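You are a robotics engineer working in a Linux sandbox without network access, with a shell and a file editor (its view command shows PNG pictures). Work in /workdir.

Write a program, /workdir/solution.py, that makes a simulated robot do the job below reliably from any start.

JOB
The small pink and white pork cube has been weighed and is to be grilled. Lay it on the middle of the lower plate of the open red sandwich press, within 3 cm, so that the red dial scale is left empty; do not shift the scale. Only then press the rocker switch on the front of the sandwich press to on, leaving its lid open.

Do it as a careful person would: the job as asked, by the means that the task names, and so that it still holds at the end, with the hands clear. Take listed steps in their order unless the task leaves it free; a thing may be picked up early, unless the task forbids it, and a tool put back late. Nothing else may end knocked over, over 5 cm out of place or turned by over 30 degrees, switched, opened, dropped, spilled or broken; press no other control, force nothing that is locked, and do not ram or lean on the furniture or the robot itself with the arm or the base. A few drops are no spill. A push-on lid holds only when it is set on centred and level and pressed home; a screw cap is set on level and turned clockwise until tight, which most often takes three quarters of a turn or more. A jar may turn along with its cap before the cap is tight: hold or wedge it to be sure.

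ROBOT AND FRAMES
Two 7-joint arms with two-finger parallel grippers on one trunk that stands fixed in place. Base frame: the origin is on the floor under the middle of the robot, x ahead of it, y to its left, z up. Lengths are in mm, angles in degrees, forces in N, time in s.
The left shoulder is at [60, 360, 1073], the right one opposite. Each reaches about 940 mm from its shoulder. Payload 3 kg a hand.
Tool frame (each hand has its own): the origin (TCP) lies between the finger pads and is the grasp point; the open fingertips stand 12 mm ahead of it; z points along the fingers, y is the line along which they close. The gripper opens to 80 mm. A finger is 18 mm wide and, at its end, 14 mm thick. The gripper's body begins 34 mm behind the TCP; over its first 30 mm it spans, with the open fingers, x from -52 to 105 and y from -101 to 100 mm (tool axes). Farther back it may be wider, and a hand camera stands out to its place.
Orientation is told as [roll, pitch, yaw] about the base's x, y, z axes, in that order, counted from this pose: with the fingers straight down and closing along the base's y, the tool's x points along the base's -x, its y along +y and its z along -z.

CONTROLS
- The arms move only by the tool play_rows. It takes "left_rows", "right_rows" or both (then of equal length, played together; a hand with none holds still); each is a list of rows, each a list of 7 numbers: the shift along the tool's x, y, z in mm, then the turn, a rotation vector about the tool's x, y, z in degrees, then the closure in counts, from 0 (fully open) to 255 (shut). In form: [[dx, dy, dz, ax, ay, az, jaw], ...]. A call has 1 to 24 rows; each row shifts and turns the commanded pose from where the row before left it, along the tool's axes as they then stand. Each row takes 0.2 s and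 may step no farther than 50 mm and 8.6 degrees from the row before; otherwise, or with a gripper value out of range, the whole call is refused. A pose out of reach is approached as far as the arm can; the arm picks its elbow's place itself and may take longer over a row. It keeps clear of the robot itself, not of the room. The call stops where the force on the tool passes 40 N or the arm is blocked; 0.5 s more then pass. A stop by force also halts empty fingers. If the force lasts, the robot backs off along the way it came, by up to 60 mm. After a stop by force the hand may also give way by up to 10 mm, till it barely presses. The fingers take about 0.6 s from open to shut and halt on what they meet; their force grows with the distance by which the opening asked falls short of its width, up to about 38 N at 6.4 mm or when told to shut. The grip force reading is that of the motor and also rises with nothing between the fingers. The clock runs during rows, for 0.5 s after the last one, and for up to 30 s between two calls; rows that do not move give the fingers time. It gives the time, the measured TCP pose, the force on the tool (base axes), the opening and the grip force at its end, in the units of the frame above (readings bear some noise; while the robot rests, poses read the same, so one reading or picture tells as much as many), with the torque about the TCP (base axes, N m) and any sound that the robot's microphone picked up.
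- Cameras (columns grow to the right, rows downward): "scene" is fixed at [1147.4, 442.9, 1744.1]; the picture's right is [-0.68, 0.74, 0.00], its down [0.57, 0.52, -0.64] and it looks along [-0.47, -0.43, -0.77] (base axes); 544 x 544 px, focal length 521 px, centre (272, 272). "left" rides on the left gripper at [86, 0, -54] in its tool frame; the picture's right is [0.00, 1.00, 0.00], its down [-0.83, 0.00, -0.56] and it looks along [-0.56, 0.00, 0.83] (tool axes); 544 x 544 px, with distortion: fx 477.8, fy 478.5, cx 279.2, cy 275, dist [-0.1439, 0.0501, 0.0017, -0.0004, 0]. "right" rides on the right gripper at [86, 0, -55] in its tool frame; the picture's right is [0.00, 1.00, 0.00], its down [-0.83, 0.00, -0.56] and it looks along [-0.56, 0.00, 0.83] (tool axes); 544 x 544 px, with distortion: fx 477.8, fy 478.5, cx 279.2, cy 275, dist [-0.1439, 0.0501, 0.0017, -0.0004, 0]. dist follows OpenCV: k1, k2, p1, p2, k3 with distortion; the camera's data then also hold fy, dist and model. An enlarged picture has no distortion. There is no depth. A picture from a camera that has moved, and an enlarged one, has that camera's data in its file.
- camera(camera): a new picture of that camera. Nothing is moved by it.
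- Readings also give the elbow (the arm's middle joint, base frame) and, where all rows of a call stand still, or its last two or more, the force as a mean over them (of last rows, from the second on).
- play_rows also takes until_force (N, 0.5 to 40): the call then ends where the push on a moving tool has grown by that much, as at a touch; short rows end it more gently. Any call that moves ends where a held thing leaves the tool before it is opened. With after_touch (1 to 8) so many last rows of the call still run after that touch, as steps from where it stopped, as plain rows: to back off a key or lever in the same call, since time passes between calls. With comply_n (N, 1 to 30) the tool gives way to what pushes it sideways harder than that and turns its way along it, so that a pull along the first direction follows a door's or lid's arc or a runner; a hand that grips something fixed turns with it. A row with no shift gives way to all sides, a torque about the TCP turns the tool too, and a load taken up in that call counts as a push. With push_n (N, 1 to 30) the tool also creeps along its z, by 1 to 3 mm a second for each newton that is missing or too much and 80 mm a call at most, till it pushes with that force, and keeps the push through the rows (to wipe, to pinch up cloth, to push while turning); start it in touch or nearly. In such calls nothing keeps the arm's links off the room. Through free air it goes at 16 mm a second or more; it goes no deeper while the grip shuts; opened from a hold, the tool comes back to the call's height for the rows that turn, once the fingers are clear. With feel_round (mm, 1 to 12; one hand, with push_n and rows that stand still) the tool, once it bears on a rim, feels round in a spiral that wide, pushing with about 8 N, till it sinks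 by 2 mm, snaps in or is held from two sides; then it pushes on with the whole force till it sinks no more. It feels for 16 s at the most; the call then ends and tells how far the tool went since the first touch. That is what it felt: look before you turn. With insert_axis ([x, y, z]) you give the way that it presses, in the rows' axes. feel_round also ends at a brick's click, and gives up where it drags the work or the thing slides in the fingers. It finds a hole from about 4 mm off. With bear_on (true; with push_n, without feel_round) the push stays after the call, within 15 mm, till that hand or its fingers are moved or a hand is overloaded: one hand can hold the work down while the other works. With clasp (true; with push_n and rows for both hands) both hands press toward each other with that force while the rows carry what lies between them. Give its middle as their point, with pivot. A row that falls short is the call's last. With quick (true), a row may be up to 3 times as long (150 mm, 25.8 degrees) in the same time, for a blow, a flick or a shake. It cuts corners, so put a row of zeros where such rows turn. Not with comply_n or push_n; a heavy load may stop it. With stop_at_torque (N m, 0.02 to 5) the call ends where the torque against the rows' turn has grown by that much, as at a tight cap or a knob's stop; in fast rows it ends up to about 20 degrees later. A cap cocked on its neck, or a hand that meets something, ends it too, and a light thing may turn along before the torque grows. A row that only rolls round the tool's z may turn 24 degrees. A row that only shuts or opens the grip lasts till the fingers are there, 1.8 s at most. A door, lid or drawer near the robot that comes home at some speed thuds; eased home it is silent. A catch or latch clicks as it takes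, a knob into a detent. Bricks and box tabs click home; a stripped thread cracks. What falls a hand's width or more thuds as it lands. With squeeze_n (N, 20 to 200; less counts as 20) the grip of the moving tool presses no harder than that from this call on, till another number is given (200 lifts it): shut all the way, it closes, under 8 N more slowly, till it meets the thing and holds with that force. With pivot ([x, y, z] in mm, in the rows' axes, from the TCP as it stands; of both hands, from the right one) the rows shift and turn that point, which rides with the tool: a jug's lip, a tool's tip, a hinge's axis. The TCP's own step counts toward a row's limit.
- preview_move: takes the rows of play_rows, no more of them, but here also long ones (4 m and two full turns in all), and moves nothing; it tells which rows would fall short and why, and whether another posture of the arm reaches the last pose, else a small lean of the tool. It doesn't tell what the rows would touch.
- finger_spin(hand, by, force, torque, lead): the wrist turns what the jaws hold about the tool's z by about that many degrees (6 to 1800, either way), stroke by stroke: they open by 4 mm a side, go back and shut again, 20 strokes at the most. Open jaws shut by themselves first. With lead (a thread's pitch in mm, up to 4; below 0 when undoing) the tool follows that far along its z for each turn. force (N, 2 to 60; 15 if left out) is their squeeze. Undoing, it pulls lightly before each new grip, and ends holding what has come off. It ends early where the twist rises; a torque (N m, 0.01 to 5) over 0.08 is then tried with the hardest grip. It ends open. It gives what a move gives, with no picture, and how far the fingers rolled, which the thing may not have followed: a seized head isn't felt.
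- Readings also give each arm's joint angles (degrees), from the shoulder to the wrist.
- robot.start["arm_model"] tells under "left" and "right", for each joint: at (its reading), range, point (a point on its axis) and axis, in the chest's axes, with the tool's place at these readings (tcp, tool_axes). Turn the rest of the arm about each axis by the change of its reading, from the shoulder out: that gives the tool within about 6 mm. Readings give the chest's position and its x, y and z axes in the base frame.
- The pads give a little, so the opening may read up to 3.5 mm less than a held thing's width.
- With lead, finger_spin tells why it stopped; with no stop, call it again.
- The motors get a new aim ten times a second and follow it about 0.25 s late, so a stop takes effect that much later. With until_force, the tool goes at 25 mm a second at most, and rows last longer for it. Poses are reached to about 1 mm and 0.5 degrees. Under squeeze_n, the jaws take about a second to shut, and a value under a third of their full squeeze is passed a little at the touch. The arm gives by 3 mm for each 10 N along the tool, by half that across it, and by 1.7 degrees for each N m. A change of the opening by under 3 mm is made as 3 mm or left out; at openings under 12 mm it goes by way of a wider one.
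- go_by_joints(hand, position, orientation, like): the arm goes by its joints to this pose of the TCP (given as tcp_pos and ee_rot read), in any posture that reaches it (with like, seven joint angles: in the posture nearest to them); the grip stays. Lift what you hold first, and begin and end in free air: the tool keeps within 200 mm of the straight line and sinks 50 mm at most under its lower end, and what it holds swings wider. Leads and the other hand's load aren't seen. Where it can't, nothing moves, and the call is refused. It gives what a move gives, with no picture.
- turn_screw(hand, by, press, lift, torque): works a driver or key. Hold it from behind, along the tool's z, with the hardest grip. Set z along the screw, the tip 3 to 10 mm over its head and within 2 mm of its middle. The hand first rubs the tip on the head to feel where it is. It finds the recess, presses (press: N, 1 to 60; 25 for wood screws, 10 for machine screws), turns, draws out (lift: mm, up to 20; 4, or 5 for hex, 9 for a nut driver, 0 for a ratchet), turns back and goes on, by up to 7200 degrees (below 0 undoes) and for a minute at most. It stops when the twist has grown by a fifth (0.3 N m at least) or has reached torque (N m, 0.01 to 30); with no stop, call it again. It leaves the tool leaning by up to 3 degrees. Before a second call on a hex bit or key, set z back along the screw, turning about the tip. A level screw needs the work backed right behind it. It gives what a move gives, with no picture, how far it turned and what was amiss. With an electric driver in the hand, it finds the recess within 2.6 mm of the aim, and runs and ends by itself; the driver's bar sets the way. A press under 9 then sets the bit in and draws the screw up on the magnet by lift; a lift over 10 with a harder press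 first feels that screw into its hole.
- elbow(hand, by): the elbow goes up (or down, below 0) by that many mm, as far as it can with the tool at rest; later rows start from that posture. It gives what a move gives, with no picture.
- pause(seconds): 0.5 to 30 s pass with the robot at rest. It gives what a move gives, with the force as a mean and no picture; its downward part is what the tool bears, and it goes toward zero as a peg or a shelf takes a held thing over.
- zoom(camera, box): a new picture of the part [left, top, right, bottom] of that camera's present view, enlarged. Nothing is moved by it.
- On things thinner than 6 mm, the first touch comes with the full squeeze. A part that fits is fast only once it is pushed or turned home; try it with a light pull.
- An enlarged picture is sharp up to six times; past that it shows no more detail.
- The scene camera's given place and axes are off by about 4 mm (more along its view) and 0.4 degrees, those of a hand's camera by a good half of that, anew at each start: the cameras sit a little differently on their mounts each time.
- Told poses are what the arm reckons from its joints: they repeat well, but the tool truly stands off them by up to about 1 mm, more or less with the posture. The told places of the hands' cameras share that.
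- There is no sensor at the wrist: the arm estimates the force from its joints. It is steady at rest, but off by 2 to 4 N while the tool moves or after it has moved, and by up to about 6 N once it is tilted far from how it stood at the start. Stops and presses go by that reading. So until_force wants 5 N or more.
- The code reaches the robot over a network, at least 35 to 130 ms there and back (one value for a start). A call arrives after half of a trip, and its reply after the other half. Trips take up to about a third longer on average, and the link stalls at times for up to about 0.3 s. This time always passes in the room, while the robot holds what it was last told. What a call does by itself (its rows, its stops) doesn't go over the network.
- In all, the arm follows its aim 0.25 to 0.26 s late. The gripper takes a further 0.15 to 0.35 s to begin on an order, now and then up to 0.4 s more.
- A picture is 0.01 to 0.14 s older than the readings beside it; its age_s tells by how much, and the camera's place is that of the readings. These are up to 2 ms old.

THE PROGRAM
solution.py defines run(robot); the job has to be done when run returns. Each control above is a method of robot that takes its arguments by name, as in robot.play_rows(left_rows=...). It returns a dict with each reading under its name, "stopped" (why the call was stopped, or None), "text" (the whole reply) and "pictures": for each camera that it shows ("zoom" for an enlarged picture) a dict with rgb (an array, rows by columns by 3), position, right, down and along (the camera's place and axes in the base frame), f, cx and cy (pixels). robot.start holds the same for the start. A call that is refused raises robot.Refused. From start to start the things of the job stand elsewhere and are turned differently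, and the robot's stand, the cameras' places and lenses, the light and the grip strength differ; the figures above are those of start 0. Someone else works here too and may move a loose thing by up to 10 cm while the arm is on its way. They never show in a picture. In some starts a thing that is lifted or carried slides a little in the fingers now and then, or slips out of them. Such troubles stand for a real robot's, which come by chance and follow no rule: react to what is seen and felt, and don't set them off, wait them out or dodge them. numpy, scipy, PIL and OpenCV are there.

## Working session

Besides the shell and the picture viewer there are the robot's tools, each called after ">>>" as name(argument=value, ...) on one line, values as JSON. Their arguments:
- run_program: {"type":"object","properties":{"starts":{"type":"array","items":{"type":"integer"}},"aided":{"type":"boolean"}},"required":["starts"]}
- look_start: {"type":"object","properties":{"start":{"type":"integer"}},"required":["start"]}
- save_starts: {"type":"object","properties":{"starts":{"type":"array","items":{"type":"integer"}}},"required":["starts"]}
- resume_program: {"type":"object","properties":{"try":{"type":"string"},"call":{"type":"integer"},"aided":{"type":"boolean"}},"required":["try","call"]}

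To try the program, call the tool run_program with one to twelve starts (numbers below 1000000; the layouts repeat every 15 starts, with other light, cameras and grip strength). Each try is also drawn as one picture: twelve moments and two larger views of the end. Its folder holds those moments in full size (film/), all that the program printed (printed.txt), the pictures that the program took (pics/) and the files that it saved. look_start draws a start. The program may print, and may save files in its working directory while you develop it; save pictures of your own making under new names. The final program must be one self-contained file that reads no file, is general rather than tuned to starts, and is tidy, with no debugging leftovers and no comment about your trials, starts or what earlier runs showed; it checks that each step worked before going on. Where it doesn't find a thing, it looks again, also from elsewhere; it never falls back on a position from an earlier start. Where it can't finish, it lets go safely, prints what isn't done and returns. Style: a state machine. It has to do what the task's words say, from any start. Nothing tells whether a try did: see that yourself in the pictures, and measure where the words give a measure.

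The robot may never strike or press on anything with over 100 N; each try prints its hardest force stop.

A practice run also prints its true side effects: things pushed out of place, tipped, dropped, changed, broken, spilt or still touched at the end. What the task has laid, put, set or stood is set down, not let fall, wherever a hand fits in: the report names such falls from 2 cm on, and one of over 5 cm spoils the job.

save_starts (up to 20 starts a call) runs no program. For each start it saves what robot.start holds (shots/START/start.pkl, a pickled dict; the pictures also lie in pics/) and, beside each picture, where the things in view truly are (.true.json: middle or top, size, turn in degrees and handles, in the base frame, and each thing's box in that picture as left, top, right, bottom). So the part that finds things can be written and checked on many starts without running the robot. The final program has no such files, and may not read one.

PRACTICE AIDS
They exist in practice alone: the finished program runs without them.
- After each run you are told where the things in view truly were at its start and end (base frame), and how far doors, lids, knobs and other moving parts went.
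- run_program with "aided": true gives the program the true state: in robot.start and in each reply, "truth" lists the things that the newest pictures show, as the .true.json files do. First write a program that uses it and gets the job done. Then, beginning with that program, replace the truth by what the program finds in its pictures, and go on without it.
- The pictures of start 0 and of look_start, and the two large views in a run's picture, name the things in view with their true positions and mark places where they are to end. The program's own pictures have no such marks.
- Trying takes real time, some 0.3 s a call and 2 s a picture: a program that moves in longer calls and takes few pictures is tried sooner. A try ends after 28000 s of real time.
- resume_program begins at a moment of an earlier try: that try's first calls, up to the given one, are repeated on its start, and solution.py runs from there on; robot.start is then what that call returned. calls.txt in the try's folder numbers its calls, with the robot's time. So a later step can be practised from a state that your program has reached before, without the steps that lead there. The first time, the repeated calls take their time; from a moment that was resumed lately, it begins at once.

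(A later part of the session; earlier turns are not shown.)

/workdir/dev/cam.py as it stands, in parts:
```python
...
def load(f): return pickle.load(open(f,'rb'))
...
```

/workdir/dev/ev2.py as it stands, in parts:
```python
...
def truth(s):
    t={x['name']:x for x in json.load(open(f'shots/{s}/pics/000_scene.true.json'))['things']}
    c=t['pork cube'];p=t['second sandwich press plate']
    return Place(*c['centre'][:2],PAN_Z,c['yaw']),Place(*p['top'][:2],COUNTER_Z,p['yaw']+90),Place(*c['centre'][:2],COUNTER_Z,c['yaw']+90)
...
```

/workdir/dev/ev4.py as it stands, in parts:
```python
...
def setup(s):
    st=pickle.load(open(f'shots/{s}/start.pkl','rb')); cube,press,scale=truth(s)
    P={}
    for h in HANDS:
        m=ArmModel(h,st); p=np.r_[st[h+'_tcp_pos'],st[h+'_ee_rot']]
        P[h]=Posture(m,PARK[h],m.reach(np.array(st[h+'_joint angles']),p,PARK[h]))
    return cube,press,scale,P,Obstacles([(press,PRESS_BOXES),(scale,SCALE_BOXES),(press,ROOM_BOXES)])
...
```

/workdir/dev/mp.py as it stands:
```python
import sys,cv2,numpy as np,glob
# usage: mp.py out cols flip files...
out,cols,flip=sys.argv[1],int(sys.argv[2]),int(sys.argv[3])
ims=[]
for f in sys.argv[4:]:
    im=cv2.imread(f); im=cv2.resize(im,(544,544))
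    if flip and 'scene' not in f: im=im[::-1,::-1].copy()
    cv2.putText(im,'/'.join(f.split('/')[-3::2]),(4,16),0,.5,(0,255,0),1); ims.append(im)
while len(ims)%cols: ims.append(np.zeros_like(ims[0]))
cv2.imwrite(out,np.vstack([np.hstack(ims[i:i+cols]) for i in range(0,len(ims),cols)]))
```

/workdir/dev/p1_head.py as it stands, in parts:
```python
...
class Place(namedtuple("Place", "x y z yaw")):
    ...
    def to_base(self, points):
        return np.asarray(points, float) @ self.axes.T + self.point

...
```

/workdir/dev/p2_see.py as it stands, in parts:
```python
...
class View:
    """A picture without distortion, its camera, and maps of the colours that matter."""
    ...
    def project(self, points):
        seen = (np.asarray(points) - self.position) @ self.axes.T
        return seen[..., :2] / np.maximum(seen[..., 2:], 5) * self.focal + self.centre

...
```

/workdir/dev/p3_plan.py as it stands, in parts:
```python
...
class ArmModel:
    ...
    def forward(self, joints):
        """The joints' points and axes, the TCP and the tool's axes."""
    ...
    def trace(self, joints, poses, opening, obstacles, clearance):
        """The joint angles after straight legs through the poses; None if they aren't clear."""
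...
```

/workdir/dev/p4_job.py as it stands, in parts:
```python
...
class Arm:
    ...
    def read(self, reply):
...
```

>>> run_program(starts=[0,1,2,4], aided=true)

```text
start 0: the program ran to its end; ended at 58 s after 30 calls; force stops 0; side effects: none; picture: runs/008_start0/film.png
truly, at the start (base frame, mm): pork cube middle [844.0, -229.0, 1093.0], turned -36.0 degrees; second sandwich press plate top [889.0, 140.0, 938.0], turned -90.0 degrees; sandwich press switch middle [769.0, 30.0, 908.0], turned to -7.0 degrees (shut -7.0, open 7.0); dial scale middle [846.0, -231.0, 962.0], turned 54.0 degrees; scale pan middle [844.0, -229.0, 1080.0], slid to 0.2 (shut -3.0, open 24.0); calculator middle [710.0, -420.0, 890.0], turned -80.0 degrees; right cake case door middle [838.0, 520.0, 1060.0], slid to 0.0 (shut 0.0, open 240.0)
truly, at the end (base frame, mm): pork cube middle [841.0, -166.0, 1093.0], turned -35.0 degrees; second sandwich press plate top [889.0, 140.0, 938.0], turned -90.0 degrees; sandwich press switch middle [769.0, 30.0, 908.0], turned to -7.0 degrees (shut -7.0, open 7.0); dial scale middle [846.0, -231.0, 962.0], turned 54.0 degrees
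truly, parts that move: sandwich press switch turns from -7 (shut) to 7 (open) degrees: -7 at the start, -7 to -7 on the way, -7 at the end; scale pan slides from -3 (shut) to 24 (open) mm: 0.2 at the start, 0.2 to 0.2 on the way, 0.2 at the end; right cake case door slides from 0 (shut) to 240 (open) mm: 0 at the start, 0 to 0 on the way, 0 at the end; radio volume knob turns from 0 (shut) to 270 (open) degrees: 0 at the start, 0 to 0 on the way, 0 at the end; radio tuning knob turns from 0 (shut) to 270 (open) degrees: 0 at the start, 0 to 0 on the way, 0 at the end; battery drawer slides from 0 (shut) to 370 (open) mm: 0 at the start, 0 to 0 on the way, 0 at the end
Trouble in 'aim_at_cube': the cube isn't where it was
Trouble in 'approach_cube': no hand can take the cube from where it lies
Trouble in 'approach_cube': no hand can take the cube from where it lies
Trouble in 'approach_cube': no hand can take the cube from where it lies
Trouble in 'approach_cube': no hand can take the cube from where it lies
Trouble in 'approach_cube': no hand can take the cube from where it lies
Trouble in 'approach_cube': no hand can take the cube from where it lies
Trouble in 'approach_cube': no hand can take the cube from where it lies
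Not done: the cube isn't on the middle of the plate.
Not done: the press isn't switched on.

start 1: the program ran to its end; ended at 159 s after 66 calls; force stops 0; side effects: none; picture: runs/008_start1/film.png
truly, at the start (base frame, mm): pork cube middle [692.0, -161.0, 1093.0], turned -21.0 degrees; second sandwich press plate top [889.0, 140.0, 938.0], turned -90.0 degrees; sandwich press switch middle [769.0, 30.0, 908.0], turned to -7.0 degrees (shut -7.0, open 7.0); dial scale middle [694.0, -162.0, 962.0], turned 69.0 degrees; scale pan middle [692.0, -161.0, 1080.0], slid to 0.2 (shut -3.0, open 24.0)
truly, at the end (base frame, mm): pork cube middle [885.0, 139.0, 950.0], turned 95.0 degrees; second sandwich press plate top [889.0, 140.0, 938.0], turned -90.0 degrees; sandwich press switch middle [769.0, 30.0, 907.0], turned to 7.0 degrees (shut -7.0, open 7.0); dial scale middle [694.0, -162.0, 962.0], turned 69.0 degrees; scale pan middle [692.0, -161.0, 1081.0], slid to 0.0 (shut -3.0, open 24.0)
truly, parts that move: sandwich press switch turns from -7 (shut) to 7 (open) degrees: -7 at the start, -7 to 7 on the way, 7 at the end; scale pan slides from -3 (shut) to 24 (open) mm: 0.2 at the start, 0 to 0.2 on the way, 0 at the end; radio volume knob turns from 0 (shut) to 270 (open) degrees: 0 at the start, 0 to 0 on the way, 0 at the end; sandwich press plate turns from 0 (shut) to 100 (open) degrees: 100 at the start, 100 to 100 on the way, 100 at the end; game drawer slides from 0 (shut) to 370 (open) mm: 0 at the start, 0 to 0 on the way, 0 at the end; radio tuning knob turns from 0 (shut) to 270 (open) degrees: 0 at the start, 0 to 0 on the way, 0 at the end; battery drawer slides from 0 (shut) to 370 (open) mm: 0 at the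 start, 0 to 0 on the way, 0 at the end; receipt drawer slides from 0 (shut) to 370 (open) mm: 0 at the start, 0 to 0 on the way, 0 at the end
Trouble in 'aim_at_cube': the cube isn't where it was
Done: the cube lies on the middle of the plate and the press is on.

start 2: the program ran to its end; ended at 127 s after 69 calls; force stops 0; side effects: none; picture: runs/008_start2/film.png
truly, at the start (base frame, mm): pork cube middle [701.0, -183.0, 1093.0], turned -170.0 degrees; second sandwich press plate top [839.0, 190.0, 938.0], turned -90.0 degrees; sandwich press switch middle [719.0, 80.0, 908.0], turned to -7.0 degrees (shut -7.0, open 7.0); dial scale middle [698.0, -184.0, 962.0], turned -80.0 degrees; scale pan middle [701.0, -183.0, 1080.0], slid to 0.2 (shut -3.0, open 24.0); right cake case door middle [788.0, 570.0, 1060.0], slid to 0.0 (shut 0.0, open 240.0)
truly, at the end (base frame, mm): pork cube middle [837.0, 193.0, 950.0], turned -142.0 degrees; second sandwich press plate top [839.0, 190.0, 938.0], turned -90.0 degrees; sandwich press switch middle [719.0, 80.0, 907.0], turned to 7.0 degrees (shut -7.0, open 7.0); dial scale middle [698.0, -184.0, 962.0], turned -80.0 degrees; scale pan middle [701.0, -183.0, 1081.0], slid to 0.0 (shut -3.0, open 24.0)
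truly, parts that move: sandwich press switch turns from -7 (shut) to 7 (open) degrees: -7 at the start, -7 to 7 on the way, 7 at the end; scale pan slides from -3 (shut) to 24 (open) mm: 0.2 at the start, 0 to 0.2 on the way, 0 at the end; right cake case door slides from 0 (shut) to 240 (open) mm: 0 at the start, 0 to 0 on the way, 0 at the end; radio volume knob turns from 0 (shut) to 270 (open) degrees: 0 at the start, 0 to 0 on the way, 0 at the end; radio tuning knob turns from 0 (shut) to 270 (open) degrees: 0 at the start, 0 to 0 on the way, 0 at the end; battery drawer slides from 0 (shut) to 370 (open) mm: 0 at the start, 0 to 0 on the way, 0 at the end; game drawer slides from 0 (shut) to 370 (open) mm: 0 at the start, 0 to 0 on the way, 0 at the end; sandwich press plate turns from 0 (shut) to 100 (open) degrees: 100 at the start, 100 to 100 on the way, 100 at the end
Trouble in 'aim_at_cube': the cube isn't where it was
Trouble in 'approach_cube': no hand can take the cube from where it lies
Trouble in 'approach_cube': no hand can take the cube from where it lies
Trouble in 'approach_cube': no hand can take the cube from where it lies
Trouble in 'carry': the left arm was stopped: stopped in row 18 (left hand): the held thing left the tool; the commanded pose is now the measured one
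Done: the cube lies on the middle of the plate and the press is on.

start 4: the program ran to its end; ended at 50 s after 37 calls; force stops 0; side effects: pork cube is still touched; picture: runs/008_start4/film.png
truly, at the start (base frame, mm): pork cube middle [826.0, -110.0, 1093.0], turned -106.0 degrees; second sandwich press plate top [889.0, 190.0, 938.0], turned -90.0 degrees; sandwich press switch middle [769.0, 80.0, 908.0], turned to -7.0 degrees (shut -7.0, open 7.0); dial scale middle [825.0, -113.0, 962.0], turned -16.0 degrees; scale pan middle [826.0, -110.0, 1080.0], slid to 0.2 (shut -3.0, open 24.0); right cake case door middle [838.0, 570.0, 1060.0], slid to 0.0 (shut 0.0, open 240.0)
truly, at the end (base frame, mm): pork cube middle [792.0, -88.0, 1237.0], turned -107.0 degrees; second sandwich press plate top [889.0, 190.0, 938.0], turned -90.0 degrees; sandwich press switch middle [769.0, 80.0, 908.0], turned to -7.0 degrees (shut -7.0, open 7.0); dial scale middle [825.0, -113.0, 962.0], turned -16.0 degrees; scale pan middle [826.0, -110.0, 1081.0], slid to 0.0 (shut -3.0, open 24.0); radio middle [1022.0, -250.0, 976.0], turned -90.0 degrees; radio volume knob middle [970.0, -302.0, 936.0], turned to 0.0 degrees (shut 0.0, open 270.0); sandwich press plate middle [1069.0, 190.0, 1086.0], turned to 100.0 degrees (shut 0.0, open 100.0); radio tuning knob middle [970.0, -349.0, 936.0], turned to 0.0 degrees (shut 0.0, open 270.0); sandwich press middle [906.0, 190.0, 914.0], turned -90.0 degrees
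truly, parts that move: sandwich press switch turns from -7 (shut) to 7 (open) degrees: -7 at the start, -7 to -7 on the way, -7 at the end; scale pan slides from -3 (shut) to 24 (open) mm: 0.2 at the start, 0 to 0.2 on the way, 0 at the end; right cake case door slides from 0 (shut) to 240 (open) mm: 0 at the start, 0 to 0 on the way, 0 at the end; sandwich press plate turns from 0 (shut) to 100 (open) degrees: 100 at the start, 100 to 100 on the way, 100 at the end; radio volume knob turns from 0 (shut) to 270 (open) degrees: 0 at the start, 0 to 0 on the way, 0 at the end; radio tuning knob turns from 0 (shut) to 270 (open) degrees: 0 at the start, 0 to 0 on the way, 0 at the end; battery drawer slides from 0 (shut) to 370 (open) mm: 0 at the start, 0 to 0 on the way, 0 at the end; game drawer slides from 0 (shut) to 370 (open) mm: 0 at the start, 0 to 0 on the way, 0 at the end
Trouble in 'carry': the left arm fell short
Trouble in 'carry': the left arm has no clear way
Trouble in 'carry': the left arm fell short
Trouble in 'carry': the left arm fell short
Trouble in 'carry': the left arm fell short
Trouble in 'carry': the left arm fell short
Trouble in 'carry': the left arm fell short
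Trouble in 'carry': the left arm fell short
Not done: the cube isn't on the middle of the plate.
Not done: the press isn't switched on.
```

```bash
cd /workdir; for s in 0 2 4; do echo == $s; cut -c1-170 runs/008_start$s/log.txt | awk '/^   t=|^[a-z]/' | head -75; done
```

```text
== 0
   t=0.0 l [554.4, 273.1, 1255.6, 0.0, 0.0, -0.1] w=80.0 F=[0.0, 0.0, 0.0]  
   t=0.0 r [561.4, -245.5, 1239.8, 0.0, 0.0, -0.1] w=80.0 F=[0.0, 0.0, 0.0]  
   t=2.0 l [389.8, 290.1, 1259.3, 0.0, -18.2, -33.0] w=80.0 F=[3.2, -0.1, 1.0]  
   t=4.1 r [390.2, -330.6, 1260.0, -0.1, -18.1, 15.1] w=80.0 F=[0.6, 0.6, 0.7]  
survey sc(842 -227 880 54) pr(884 142 880 1) cu(838 -222 1081 51)
   t=13.4 r [390.3, -330.4, 1260.4, -0.1, -17.9, 15.0] w=56.2 F=[0.2, 0.7, 0.1]  
   t=16.6 r [723.7, -254.8, 1185.6, 0.1, -20.2, 50.7] w=56.2 F=[0.1, -0.5, 0.1]  
   t=18.2 r [822.2, -240.5, 1165.5, 0.2, -20.0, 51.1] w=56.2 F=[-0.5, 0.1, -0.4]  
approach_cube ('right', '(838 -222 1100 0 -20 51)', '(820 41 957 0 -20 28)')
aim_at_cube cu(838 -222 1081 51)
   t=19.5 r [821.9, -240.7, 1166.0, 0.1, -20.1, 51.1] w=56.2 F=[-0.1, -0.2, 0.3]  
recover w=56.2
   t=23.4 r [390.2, -328.2, 1259.5, -0.3, -17.9, 14.9] w=56.2 F=[0.6, -1.0, 1.0]  
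survey sc(842 -227 880 53) pr(884 142 880 0) cu(843 -164 1081 -35)
approach_cube None
   t=29.9 r [390.2, -327.8, 1260.0, -0.4, -17.9, 15.0] w=56.2 F=[0.7, -0.5, 1.7]  
recover w=56.2
survey sc(842 -227 880 54) pr(884 142 880 1) cu(843 -164 1081 56)
approach_cube None
   t=36.2 r [390.2, -327.8, 1260.0, -0.4, -17.9, 15.0] w=56.2 F=[0.6, -0.4, 1.7]  
recover w=56.2
survey sc(842 -227 880 54) pr(885 143 880 0) cu(843 -164 1081 55)
approach_cube None
   t=41.6 r [390.2, -327.8, 1260.0, -0.4, -17.9, 15.0] w=56.2 F=[0.7, -0.3, 1.7]  
recover w=56.2
survey sc(842 -227 880 54) pr(884 142 880 1) cu(843 -164 1081 56)
approach_cube None
   t=47.7 r [390.2, -327.8, 1260.0, -0.4, -17.9, 15.0] w=56.2 F=[0.5, -0.4, 1.8]  
recover w=56.2
survey sc(842 -227 880 54) pr(884 142 880 1) cu(843 -164 1081 -35)
approach_cube None
   t=52.6 r [390.2, -327.8, 1260.0, -0.4, -17.9, 15.0] w=56.2 F=[0.6, -0.4, 1.8]  
recover w=56.2
survey sc(842 -227 880 54) pr(884 142 880 1) cu(843 -164 1081 54)
approach_cube None
   t=57.6 r [390.2, -327.8, 1260.0, -0.4, -17.9, 15.0] w=56.2 F=[0.6, -0.3, 1.6]  
recover w=56.2
survey sc(842 -227 880 54) pr(883 143 880 1) cu(843 -164 1081 55)
approach_cube None
give_up w=56.2
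== 2
   t=0.0 l [553.1, 277.8, 1245.7, 0.0, 0.0, -0.1] w=79.9 F=[0.0, 0.0, 0.0]  
   t=0.0 r [505.3, -136.7, 1292.8, -0.1, 0.0, 0.0] w=79.9 F=[0.0, 0.0, 0.0]  
   t=2.7 l [390.3, 290.2, 1260.6, -0.3, -18.1, -33.0] w=79.9 F=[-0.4, -1.5, -0.9]  
   t=4.9 r [390.2, -329.9, 1260.1, 0.3, -17.9, 15.0] w=79.9 F=[3.0, 0.7, 1.0]  
survey sc(701 -180 880 280) pr(839 191 880 0) cu(694 -182 1081 14)
   t=12.8 l [390.2, 289.8, 1259.3, -0.3, -18.1, -33.0] w=56.0 F=[-0.5, -0.9, -0.4]  
   t=18.4 l [641.6, -172.1, 1155.9, -0.4, 37.8, -161.1] w=56.0 F=[0.5, -0.5, -0.4]  
   t=19.1 l [650.1, -192.2, 1154.3, -0.2, 40.2, -166.3] w=56.0 F=[-0.9, -0.1, -0.8]  
approach_cube ('left', '(694 -182 1100 0 40 -166)', '(839 191 957 0 40 -172)')
aim_at_cube cu(694 -182 1081 14)
   t=20.2 l [650.0, -192.3, 1154.1, -0.2, 40.2, -166.3] w=56.0 F=[-1.1, -0.9, -1.3]  
recover w=56.0
   t=25.6 l [402.4, 271.1, 1254.2, -0.3, -15.7, -38.5] w=56.0 F=[0.5, -1.0, 0.0]  
   t=26.3 l [389.8, 290.4, 1260.1, -0.2, -18.1, -32.9] w=56.0 F=[-0.1, -0.6, -0.7]  
survey sc(702 -180 880 280) pr(839 190 880 -0) cu(654 -119 1081 17)
approach_cube None
   t=31.7 l [390.0, 290.2, 1260.1, -0.1, -18.0, -33.1] w=56.0 F=[-0.2, -1.2, -0.3]  
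recover w=56.0
survey sc(702 -180 880 280) pr(839 190 880 0) cu(654 -119 1081 17)
approach_cube None
   t=37.2 l [390.0, 290.1, 1260.1, -0.1, -18.0, -33.1] w=56.0 F=[-0.3, -1.5, -0.5]  
recover w=56.0
survey sc(702 -181 880 280) pr(839 191 880 0) cu(654 -119 1081 16)
approach_cube None
   t=41.4 l [390.0, 290.2, 1260.1, -0.1, -18.0, -33.1] w=56.0 F=[-0.5, -1.3, -0.4]  
recover w=56.0
survey sc(701 -180 880 281) pr(839 191 880 0) cu(654 -119 1081 16)
   t=47.3 l [390.0, 290.2, 1260.0, -0.1, -18.0, -33.1] w=41.9 F=[-0.4, -0.8, -0.4]  
   t=52.1 l [651.9, -106.3, 1169.6, 0.0, -9.9, -73.5] w=41.9 F=[-0.4, -0.2, -0.9]  
approach_cube ('left', '(654 -119 1100 0 -10 -74)', '(839 191 957 0 -10 -52)')
   t=53.8 l [660.5, -113.5, 1135.0, 0.0, -9.9, -80.6] w=41.9 F=[0.7, 0.0, -0.8]  
aim_at_cube cu(661 -119 1081 10)
   t=56.1 l [661.6, -119.2, 1100.0, 0.0, -9.9, -80.5] w=41.9 F=[0.5, -0.2, -0.4]  
   t=59.1 l [661.5, -119.4, 1099.5, 0.2, -10.1, -80.6] w=26.5 F=[0.5, -0.6, -1.0]  
grasp w=26.5
   t=60.7 l [660.8, -119.0, 1134.0, 0.2, -10.1, -80.6] w=26.5 F=[-1.0, 0.1, -1.6]  
   t=62.5 l [583.4, -56.7, 1154.5, 0.2, -10.1, -80.5] w=26.5 F=[0.3, -0.5, -1.0]  
   t=66.9 l [804.5, 158.4, 1013.1, 0.1, -9.9, -55.9] w=0.0 F=[0.5, -1.0, -1.7] stopped in row 18 (left hand): the held thing left the tool; the commanded pose is now the 
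carry w=0.0
   t=68.2 l [804.5, 158.0, 1013.4, 0.1, -9.9, -55.9] w=41.8 F=[0.7, -1.0, -2.2]  
recover w=41.8
   t=70.6 l [591.9, 216.7, 1132.2, 0.1, -9.9, -55.9] w=41.8 F=[-0.7, -0.2, -1.3]  
   t=72.9 l [390.5, 289.7, 1259.9, -0.1, -18.1, -33.0] w=41.8 F=[0.4, -0.1, -1.0]  
survey sc(702 -180 880 280) pr(838 190 880 -0) cu(783 141 938 32)
   t=77.8 l [390.3, 289.4, 1260.3, -0.1, -18.1, -33.1] w=55.6 F=[0.4, -1.0, -0.2]  
   t=81.6 l [776.5, 152.8, 1026.1, 0.2, -9.7, -57.4] w=55.6 F=[0.1, 0.2, 0.4]  
approach_cube ('left', '(783 141 957 0 -10 -58)', '(838 190 957 0 -10 -52)')
   t=83.1 l [778.4, 144.9, 990.8, -0.2, -10.2, -58.1] w=55.6 F=[-0.2, -0.5, -0.5]  
aim_at_cube cu(781 140 938 32)
   t=85.4 l [781.3, 140.5, 957.1, -0.2, -10.1, -58.1] w=55.6 F=[0.0, 0.4, -0.8]  
   t=88.2 l [781.3, 139.8, 957.6, 0.3, -10.1, -58.2] w=26.3 F=[-0.2, 0.1, -1.3]  
grasp w=26.3
   t=89.8 l [781.3, 139.7, 992.4, 0.3, -10.1, -58.2] w=26.3 F=[0.3, -0.4, 0.2]  
   t=91.1 l [838.5, 190.2, 991.6, -0.4, -9.9, -52.3] w=26.3 F=[-0.7, -1.0, -0.9]  
carry w=26.3
   t=92.5 l [838.4, 190.6, 974.3, 0.1, -9.9, -52.4] w=26.3 F=[0.6, -0.5, -0.9]  
   t=96.8 l [838.4, 191.0, 957.4, 0.1, -10.1, -51.9] w=26.3 F=[-1.4, 0.1, 2.6]  
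   t=98.3 l [838.2, 191.4, 955.5, 0.1, -10.1, -51.9] w=56.3 F=[-0.7, -1.0, -0.2]  
   t=100.3 l [830.8, 200.5, 1024.4, 0.1, -10.1, -51.8] w=56.3 F=[0.4, -0.6, -0.5]  
set_down w=56.3
   t=104.4 l [389.6, 291.2, 1259.7, 0.1, -18.3, -33.0] w=56.3 F=[0.3, -1.0, -1.3]  
survey sc(702 -181 880 280) pr(839 191 880 -0) cu(840 193 938 38)
   t=108.7 l [389.6, 291.2, 1259.9, 0.0, -18.2, -33.1] w=79.9 F=[-0.3, -0.8, -1.6]  
   t=112.3 l [652.8, 127.0, 975.6, 0.1, -27.8, 3.9] w=79.9 F=[-1.8, -1.5, -0.6]  
approach_rocker pr(836 192 880 0) on=False
   t=114.6 l [684.4, 127.1, 908.1, 0.2, -27.9, 4.2] w=79.9 F=[-0.6, -0.3, 0.6]  
   t=116.2 l [691.9, 127.4, 907.3, 0.1, -27.8, 4.2] w=79.9 F=[-0.4, -1.1, -0.6]  
   t=117.1 l [693.9, 126.7, 907.1, -0.3, -28.1, 4.4] w=79.9 F=[0.0, -0.5, -1.9]  
   t=118.1 l [694.6, 127.6, 906.9, -0.3, -28.1, 4.4] w=79.9 F=[0.1, -1.8, -2.1]  
   t=119.0 l [697.2, 126.3, 907.6, 0.2, -27.8, 4.2] w=79.9 F=[-0.2, -2.6, -1.8]  
   t=120.1 l [699.3, 126.3, 908.1, 0.4, -28.2, 3.8] w=79.9 F=[-3.0, -3.0, -0.7]  
   t=121.0 l [701.5, 127.2, 906.8, -0.4, -28.0, 3.7] w=79.9 F=[-4.1, -2.9, -1.0]  ['heard: click']
   t=122.3 l [685.0, 127.3, 907.6, 0.1, -27.7, 4.8] w=79.9 F=[-0.3, -1.5, -1.1]  
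   t=123.5 l [651.5, 127.6, 976.2, -0.2, -28.3, 4.4] w=79.9 F=[-0.8, -0.9, -0.6]  
press_rocker pr(837 191 880 0) on=True
== 4
   t=0.0 l [538.1, 295.4, 1241.0, 0.0, -0.1, 0.0] w=80.1 F=[0.0, 0.0, 0.0]  
   t=0.0 r [466.8, -132.3, 1311.9, 0.0, 0.0, -0.1] w=80.1 F=[0.0, 0.0, 0.0]  
   t=2.1 l [389.6, 290.6, 1259.9, 0.1, -18.1, -32.9] w=80.1 F=[-1.4, -0.3, 0.0]  
   t=4.3 r [389.9, -330.3, 1259.5, 0.1, -18.1, 15.3] w=80.1 F=[0.1, 0.3, 0.5]  
survey sc(824 -107 880 345) pr(885 191 880 -0) cu(815 -103 1081 70)
   t=11.3 l [390.0, 289.9, 1259.9, 0.1, -18.0, -32.9] w=56.1 F=[-0.7, -1.1, 0.9]  
   t=16.7 l [695.2, -11.9, 1176.2, -0.1, 28.5, -167.0] w=56.1 F=[-0.6, -0.5, -0.8]  
   t=18.5 l [772.4, -87.8, 1154.2, 0.3, 39.8, -200.2] w=56.1 F=[-2.2, -1.1, -1.7]  
approach_cube ('left', '(815 -103 1100 0 40 -200)', '(885 191 957 0 40 -192)')
   t=20.2 l [807.8, -104.0, 1125.4, -0.2, 40.3, -196.5] w=56.1 F=[-2.4, -1.8, -0.2]  
aim_at_cube cu(829 -111 1081 74)
   t=22.6 l [828.7, -111.6, 1101.1, 0.4, 40.0, -196.2] w=56.1 F=[0.1, -2.7, 1.1]  
   t=25.2 l [829.2, -111.0, 1100.5, 0.4, 40.0, -196.3] w=26.4 F=[-1.7, -0.7, -1.1]  
grasp w=26.4
   t=26.6 l [827.5, -110.0, 1120.5, 0.3, 39.9, -196.3] w=26.4 F=[-2.7, -2.7, -1.0]  
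   t=27.5 l [826.3, -109.2, 1127.2, 0.3, 40.0, -196.3] w=26.4 F=[-1.2, -1.8, 1.2]  
   t=29.2 l [825.0, -108.3, 1132.8, 0.3, 39.9, -196.3] w=26.4 F=[-1.1, -1.1, 1.3]  
   t=30.4 l [813.9, -101.4, 1137.1, 0.7, 39.7, -196.1] w=26.4 F=[-0.4, -2.8, -0.5]  
   t=31.2 l [813.9, -101.4, 1137.3, 0.8, 39.7, -196.1] w=26.4 F=[-0.4, -2.9, -0.4]  
   t=31.9 l [814.0, -101.3, 1138.3, 0.8, 39.7, -196.0] w=26.4 F=[-3.7, -3.2, -0.6]  
carry w=26.4
recover w=26.4
   t=33.5 l [813.6, -101.4, 1173.6, 0.8, 39.7, -196.1] w=26.4 F=[-0.6, 0.3, -2.0]  
carry w=26.4
recover w=26.4
   t=34.9 l [811.4, -100.2, 1187.1, 0.7, 39.7, -196.1] w=26.4 F=[-2.3, -0.7, -1.8]  
   t=35.8 l [811.3, -98.8, 1188.9, 0.7, 39.7, -196.1] w=26.4 F=[1.8, -0.2, -0.9]  
   t=36.7 l [811.2, -98.7, 1192.0, 0.8, 39.7, -196.1] w=26.4 F=[-2.1, -1.8, -1.6]  
carry w=26.4
recover w=26.4
   t=37.6 l [809.4, -97.7, 1198.1, 0.8, 39.7, -196.0] w=26.4 F=[-3.4, -3.2, -0.2]  
   t=38.4 l [808.9, -97.5, 1200.3, 0.8, 39.8, -196.0] w=26.4 F=[-3.1, -2.6, -2.2]  
   t=39.2 l [807.9, -96.7, 1203.4, 0.8, 39.7, -196.1] w=26.4 F=[-0.9, -1.3, -2.0]  
carry w=26.4
recover w=26.4
   t=40.1 l [806.0, -94.8, 1209.6, 0.8, 39.7, -196.1] w=26.4 F=[-1.0, -1.8, -1.1]  
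   t=40.9 l [805.7, -93.9, 1212.9, 0.7, 39.7, -196.1] w=26.4 F=[-1.5, -1.4, -1.5]  
   t=41.8 l [803.8, -95.1, 1215.2, 0.7, 39.7, -196.1] w=26.4 F=[-1.4, -1.6, -1.7]  
carry w=26.4
recover w=26.4
   t=42.9 l [802.6, -93.6, 1221.8, 0.8, 39.8, -196.1] w=26.4 F=[-0.2, -1.6, -0.9]  
   t=43.7 l [802.0, -92.7, 1223.7, 0.8, 39.7, -196.1] w=26.4 F=[-1.5, -0.5, 0.0]  
   t=44.5 l [801.1, -93.0, 1225.2, 0.9, 39.8, -196.1] w=26.4 F=[-0.1, -0.7, -0.2]  
carry w=26.4
recover w=26.4
   t=45.5 l [798.7, -92.0, 1232.0, 0.9, 39.8, -196.0] w=26.4 F=[-1.1, -1.3, -0.7]  
   t=46.3 l [798.4, -90.9, 1234.7, 0.9, 39.8, -196.0] w=26.4 F=[-1.5, 0.3, -0.3]  
   t=47.1 l [798.2, -91.1, 1236.3, 1.0, 39.9, -196.0] w=26.4 F=[-0.1, -0.1, -1.1]  
carry w=26.4
recover w=26.4
   t=47.8 l [796.7, -90.1, 1239.7, 0.9, 40.0, -196.1] w=26.4 F=[-1.5, -1.8, 1.0]  
   t=48.9 l [796.1, -89.4, 1243.0, 1.1, 40.0, -196.0] w=26.4 F=[0.1, -0.7, -0.2]  
   t=49.7 l [795.1, -88.4, 1244.7, 1.1, 40.0, -196.0] w=26.4 F=[-1.7, -1.4, 0.6]  
carry w=26.4
give_up w=26.4
```

View /workdir/runs/008_start2/film.png

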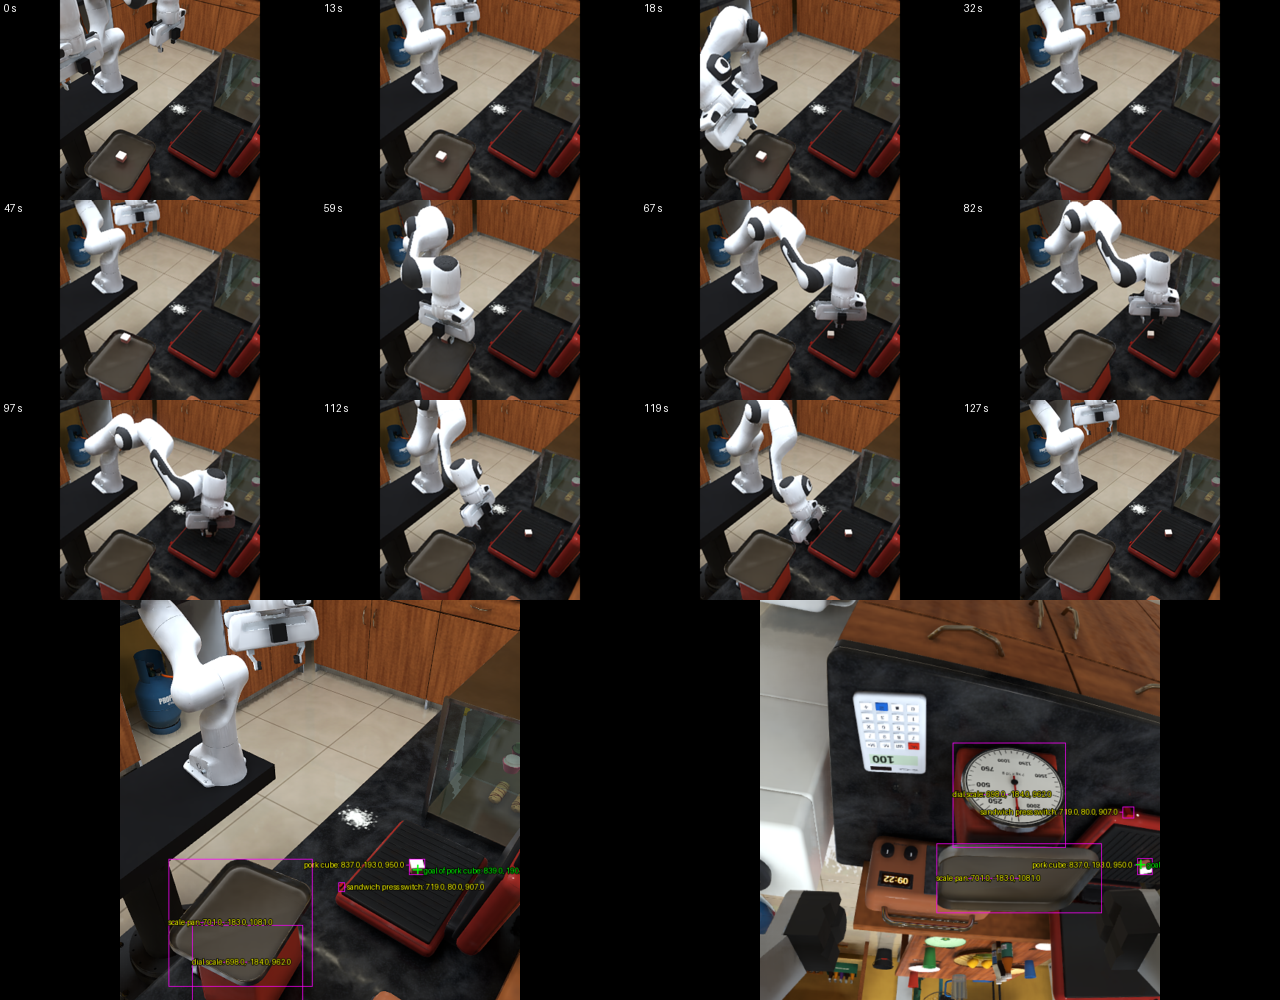

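```bash
cd /workdir; cat > dev/t.py <<'EOF'
exec(open('dev/ev4.py').read().split("\nif __name__")[0])
np.set_printoptions(suppress=True,precision=1,linewidth=200)
cube,press,scale,P,obs=setup(4)
m=P['left'].model; j=P['left'].joints; p=P['left'].pose
print(m.low,m.high)
for q in ([695.2,-11.9,1176.2,-0.1,28.5,-167.0],[772.4,-87.8,1154.2,0.3,39.8,-200.2],[807.8,-104,1125.4,0,40,-196.5],[828.7,-111.6,1101.1,0.4,40,-196.2],[827.5,-110.0,1120.5,0.3,39.9,-196.3],[825,-108.3,1132.8,0.3,39.9,-196.3],[811.2,-98.7,1192,0.8,39.7,-196.1],[795.1,-88.4,1244.7,1.1,40.0,-196.0]):
    m.low[3]=0
    q=np.array(q); j=m.trace(j,[p,q],56,obs,-100); p=q; print(j, np.linalg.norm(m.forward(j)[0][5]-m.forward(j)[0][1]))
# pan from above
from cam import *
k=pickle.load(open('runs/003_start0/scale_top.pkl','rb')); v=View(k['pic'])
cube,press,scale=truth(0)
ims=[]
for z in (1081,1093):
    xs,ys=np.meshgrid(np.arange(-130,130,0.4),np.arange(-130,130,0.4))
    pts=scale.to_base(np.stack([xs,ys,xs*0+z-880],-1)); px=v.project(pts).astype(np.float32)
    im=cv2.remap(np.clip(v.rgb*1.6,0,255)[:,:,::-1].astype(np.uint8),px,None,cv2.INTER_CUBIC)
    for a in (70,80,90,100):
        for sg in (-1,1):
            c=int((sg*a+130)/0.4); cv2.line(im,(c,315),(c,335),(0,255,0),1); cv2.line(im,(315,c),(335,c),(0,255,0),1)
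    ims.append(im)
cv2.imwrite('dev/v.jpg',np.hstack(ims))
EOF
cd /workdir; python3 -c "
import sys; sys.path.insert(0,'dev'); exec(open('dev/t.py').read())"; head -20 runs/008_start4/calls.txt | cut -c1-250
```

```text
[-158.  -93. -158.   40. -158.  -27. -203.] [158.  93. 158. 168. 158. 173. 113.]
[  30.    21.4    5.9   81.1  -26.8   60.5 -122. ] 640.791204451817
[  23.8   36.4   13.3   69.   -24.8   37.9 -154. ] 671.3652395960223
[  27.6   48.7   10.4   52.   -26.2   43.1 -151.3] 702.1367928795772
[  29.    59.8   10.4   35.9  -25.    47.4 -154.3] 717.0234658353114
[  29.4   60.3   10.7   32.1  -24.3   50.6 -155.7] 718.5290681089168
[  29.6   60.2   10.7   30.6  -24.    52.2 -156.3] 718.8956391379045
[  29.3   55.4   11.7   30.4  -23.1   57.1 -157.7] 718.9264637483568
[  28.8   50.    12.5   32.2  -22.7   60.3 -158.4] 718.4749753507595
1 2.1 s play_rows
2 4.3 s play_rows
3 4.4 s camera
4 4.5 s camera
5 11.3 s play_rows
6 16.7 s play_rows
7 18.5 s play_rows
8 18.5 s camera
9 20.2 s play_rows
10 22.6 s play_rows
11 22.6 s camera
12 25.2 s play_rows
13 26.6 s play_rows
14 27.5 s play_rows
15 29.2 s play_rows
16 30.4 s play_rows
17 31.2 s play_rows
18 31.9 s play_rows
19 33.5 s play_rows
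20 34.9 s play_rows
```

View /workdir/dev/v.jpg

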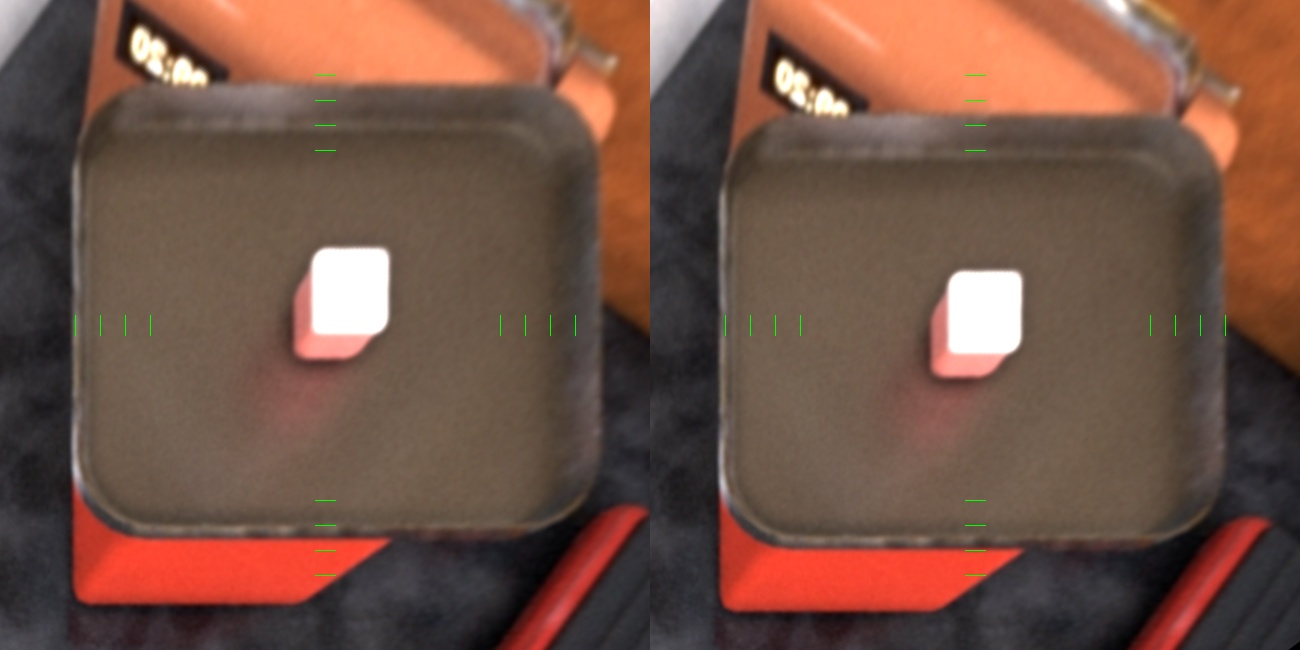

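```bash
cd /workdir; ls runs/008_start2/pics/*.png | tr '\n' ' ' | sed 's/runs\/008_start2\/pics\///g'; grep -v '^   t=' runs/008_start2/log.txt | tail -52 | cut -c1-100 | tr '\n' ';'; P=runs/008_start2/pics; python3 dev/mp.py dev/v.jpg 4 1 $(ls $P/*_left.png | sed -n '3p;8,9p;11,12p;14,15p') runs/008_start4/pics/011_left.png
```

```text
000_left.png 000_right.png 000_scene.png 003_left.png 004_right.png 011_left.png 016_left.png 017_right.png 020_left.png 021_right.png 024_left.png 025_right.png 027_left.png 028_right.png 032_left.png 036_left.png 047_left.png 048_right.png 052_left.png 055_left.png 067_left.png 068_right.png 072_left.png 083_left.png 086_left.png 087_right.png    look 9 right;      cube (654 -119 1081 16) 0.88;      cube (654 -119 1081 16) 0.89;survey sc(702 -181 880 280) pr(839 191 880 0) cu(654 -119 1081 16);approach_cube None;recover w=56.0;   look 10 left;   look 11 right;      cube (654 -119 1081 16) 0.86;survey sc(701 -180 880 281) pr(839 191 880 0) cu(654 -119 1081 16);approach_cube ('left', '(654 -119 1100 0 -10 -74)', '(839 191 957 0 -10 -52)');   look 12 left;      cube (661 -119 1081 10) 0.95;aim_at_cube cu(661 -119 1081 10);   look 13 left;      cube (661 -120 1081 12) 0.73;grasp w=26.5;carry w=0.0;recover w=41.8;   look 14 left;   look 15 right;      cube (783 141 938 32) 0.96;      cube (783 141 938 -57) 0.95;      cube (774 141 938 36) 0.85;      cube (774 141 938 36) 0.84;survey sc(702 -180 880 280) pr(838 190 880 -0) cu(783 141 938 32);approach_cube ('left', '(783 141 957 0 -10 -58)', '(838 190 957 0 -10 -52)');   look 16 left;      cube (781 140 938 32) 0.95;aim_at_cube cu(781 140 938 32);   look 17 left;      cube (782 140 938 31) 0.97;grasp w=26.3;carry w=26.3;set_down w=56.3;   look 18 left;   look 19 right;      cube (840 193 938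 38) 0.96;      cube (830 192 938 44) 0.84;      cube (830 191 938 44) 0.82;survey sc(702 -181 880 280) pr(839 191 880 -0) cu(840 193 938 38);   look 20 left;approach_rocker pr(836 192 880 0) on=False;   look 21 left;press_rocker pr(837 191 880 0) on=True;   look 22 left;   look 23 right;      cube (840 193 938 40) 0.95;      cube (840 193 938 39) 0.95;      cube (830 192 938 45) 0.85;      cube (830 192 938 41) 0.81;survey sc(702 -181 880 280) pr(839 192 880 -0) cu(840 193 938 40);[ WARN:0@0.138] global loadsave.cpp:275 findDecoder imread_('runs/008_start4/pics/011_left.png'): can't open/read file: check file path/integrity
Traceback (most recent call last):
  File "/workdir/dev/mp.py", line 6, in <module>
    im=cv2.imread(f); im=cv2.resize(im,(544,544))
                         ~~~~~~~~~~^^^^^^^^^^^^^^
cv2.error: OpenCV(4.12.0) /io/opencv/modules/imgproc/src/resize.cpp:4208: error: (-215:Assertion failed) !ssize.empty() in function 'resize'
```

View /workdir/dev/v.jpg

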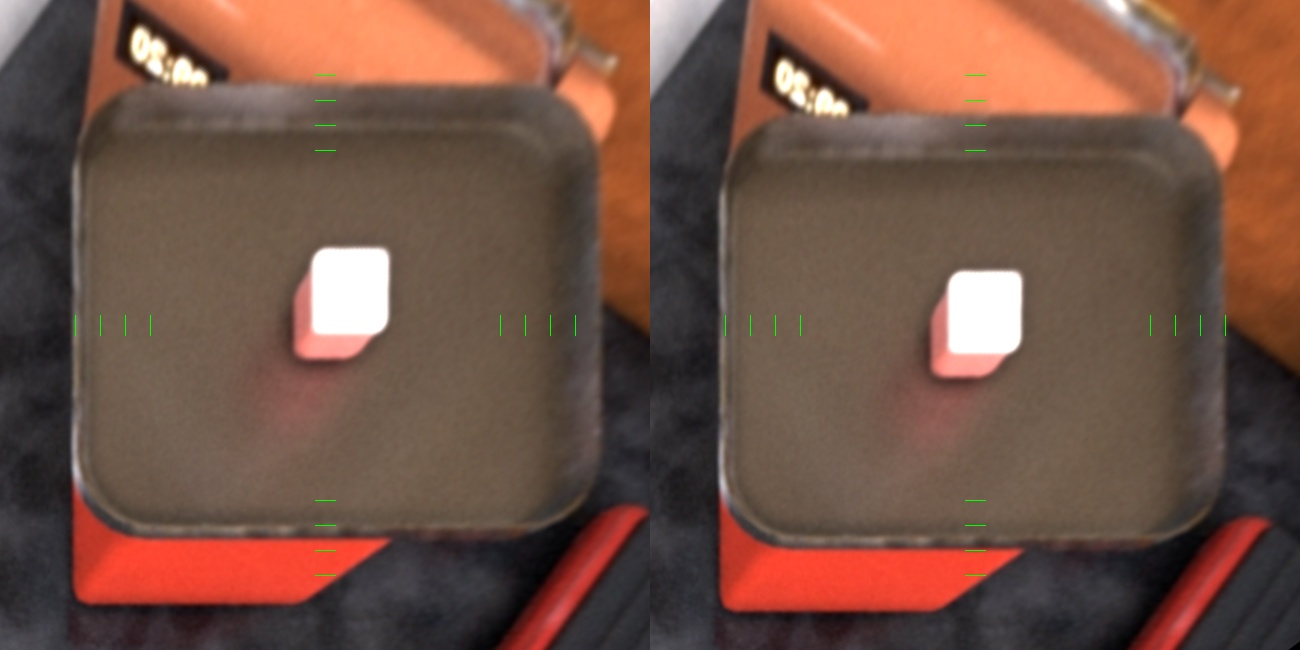

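```bash
cd /workdir; P=runs/008_start2/pics; python3 dev/mp.py dev/v.jpg 3 1 $P/011_left.png $P/032_left.png $P/036_left.png $P/055_left.png $P/072_left.png $P/083_left.png
```

```text
(no output)
```

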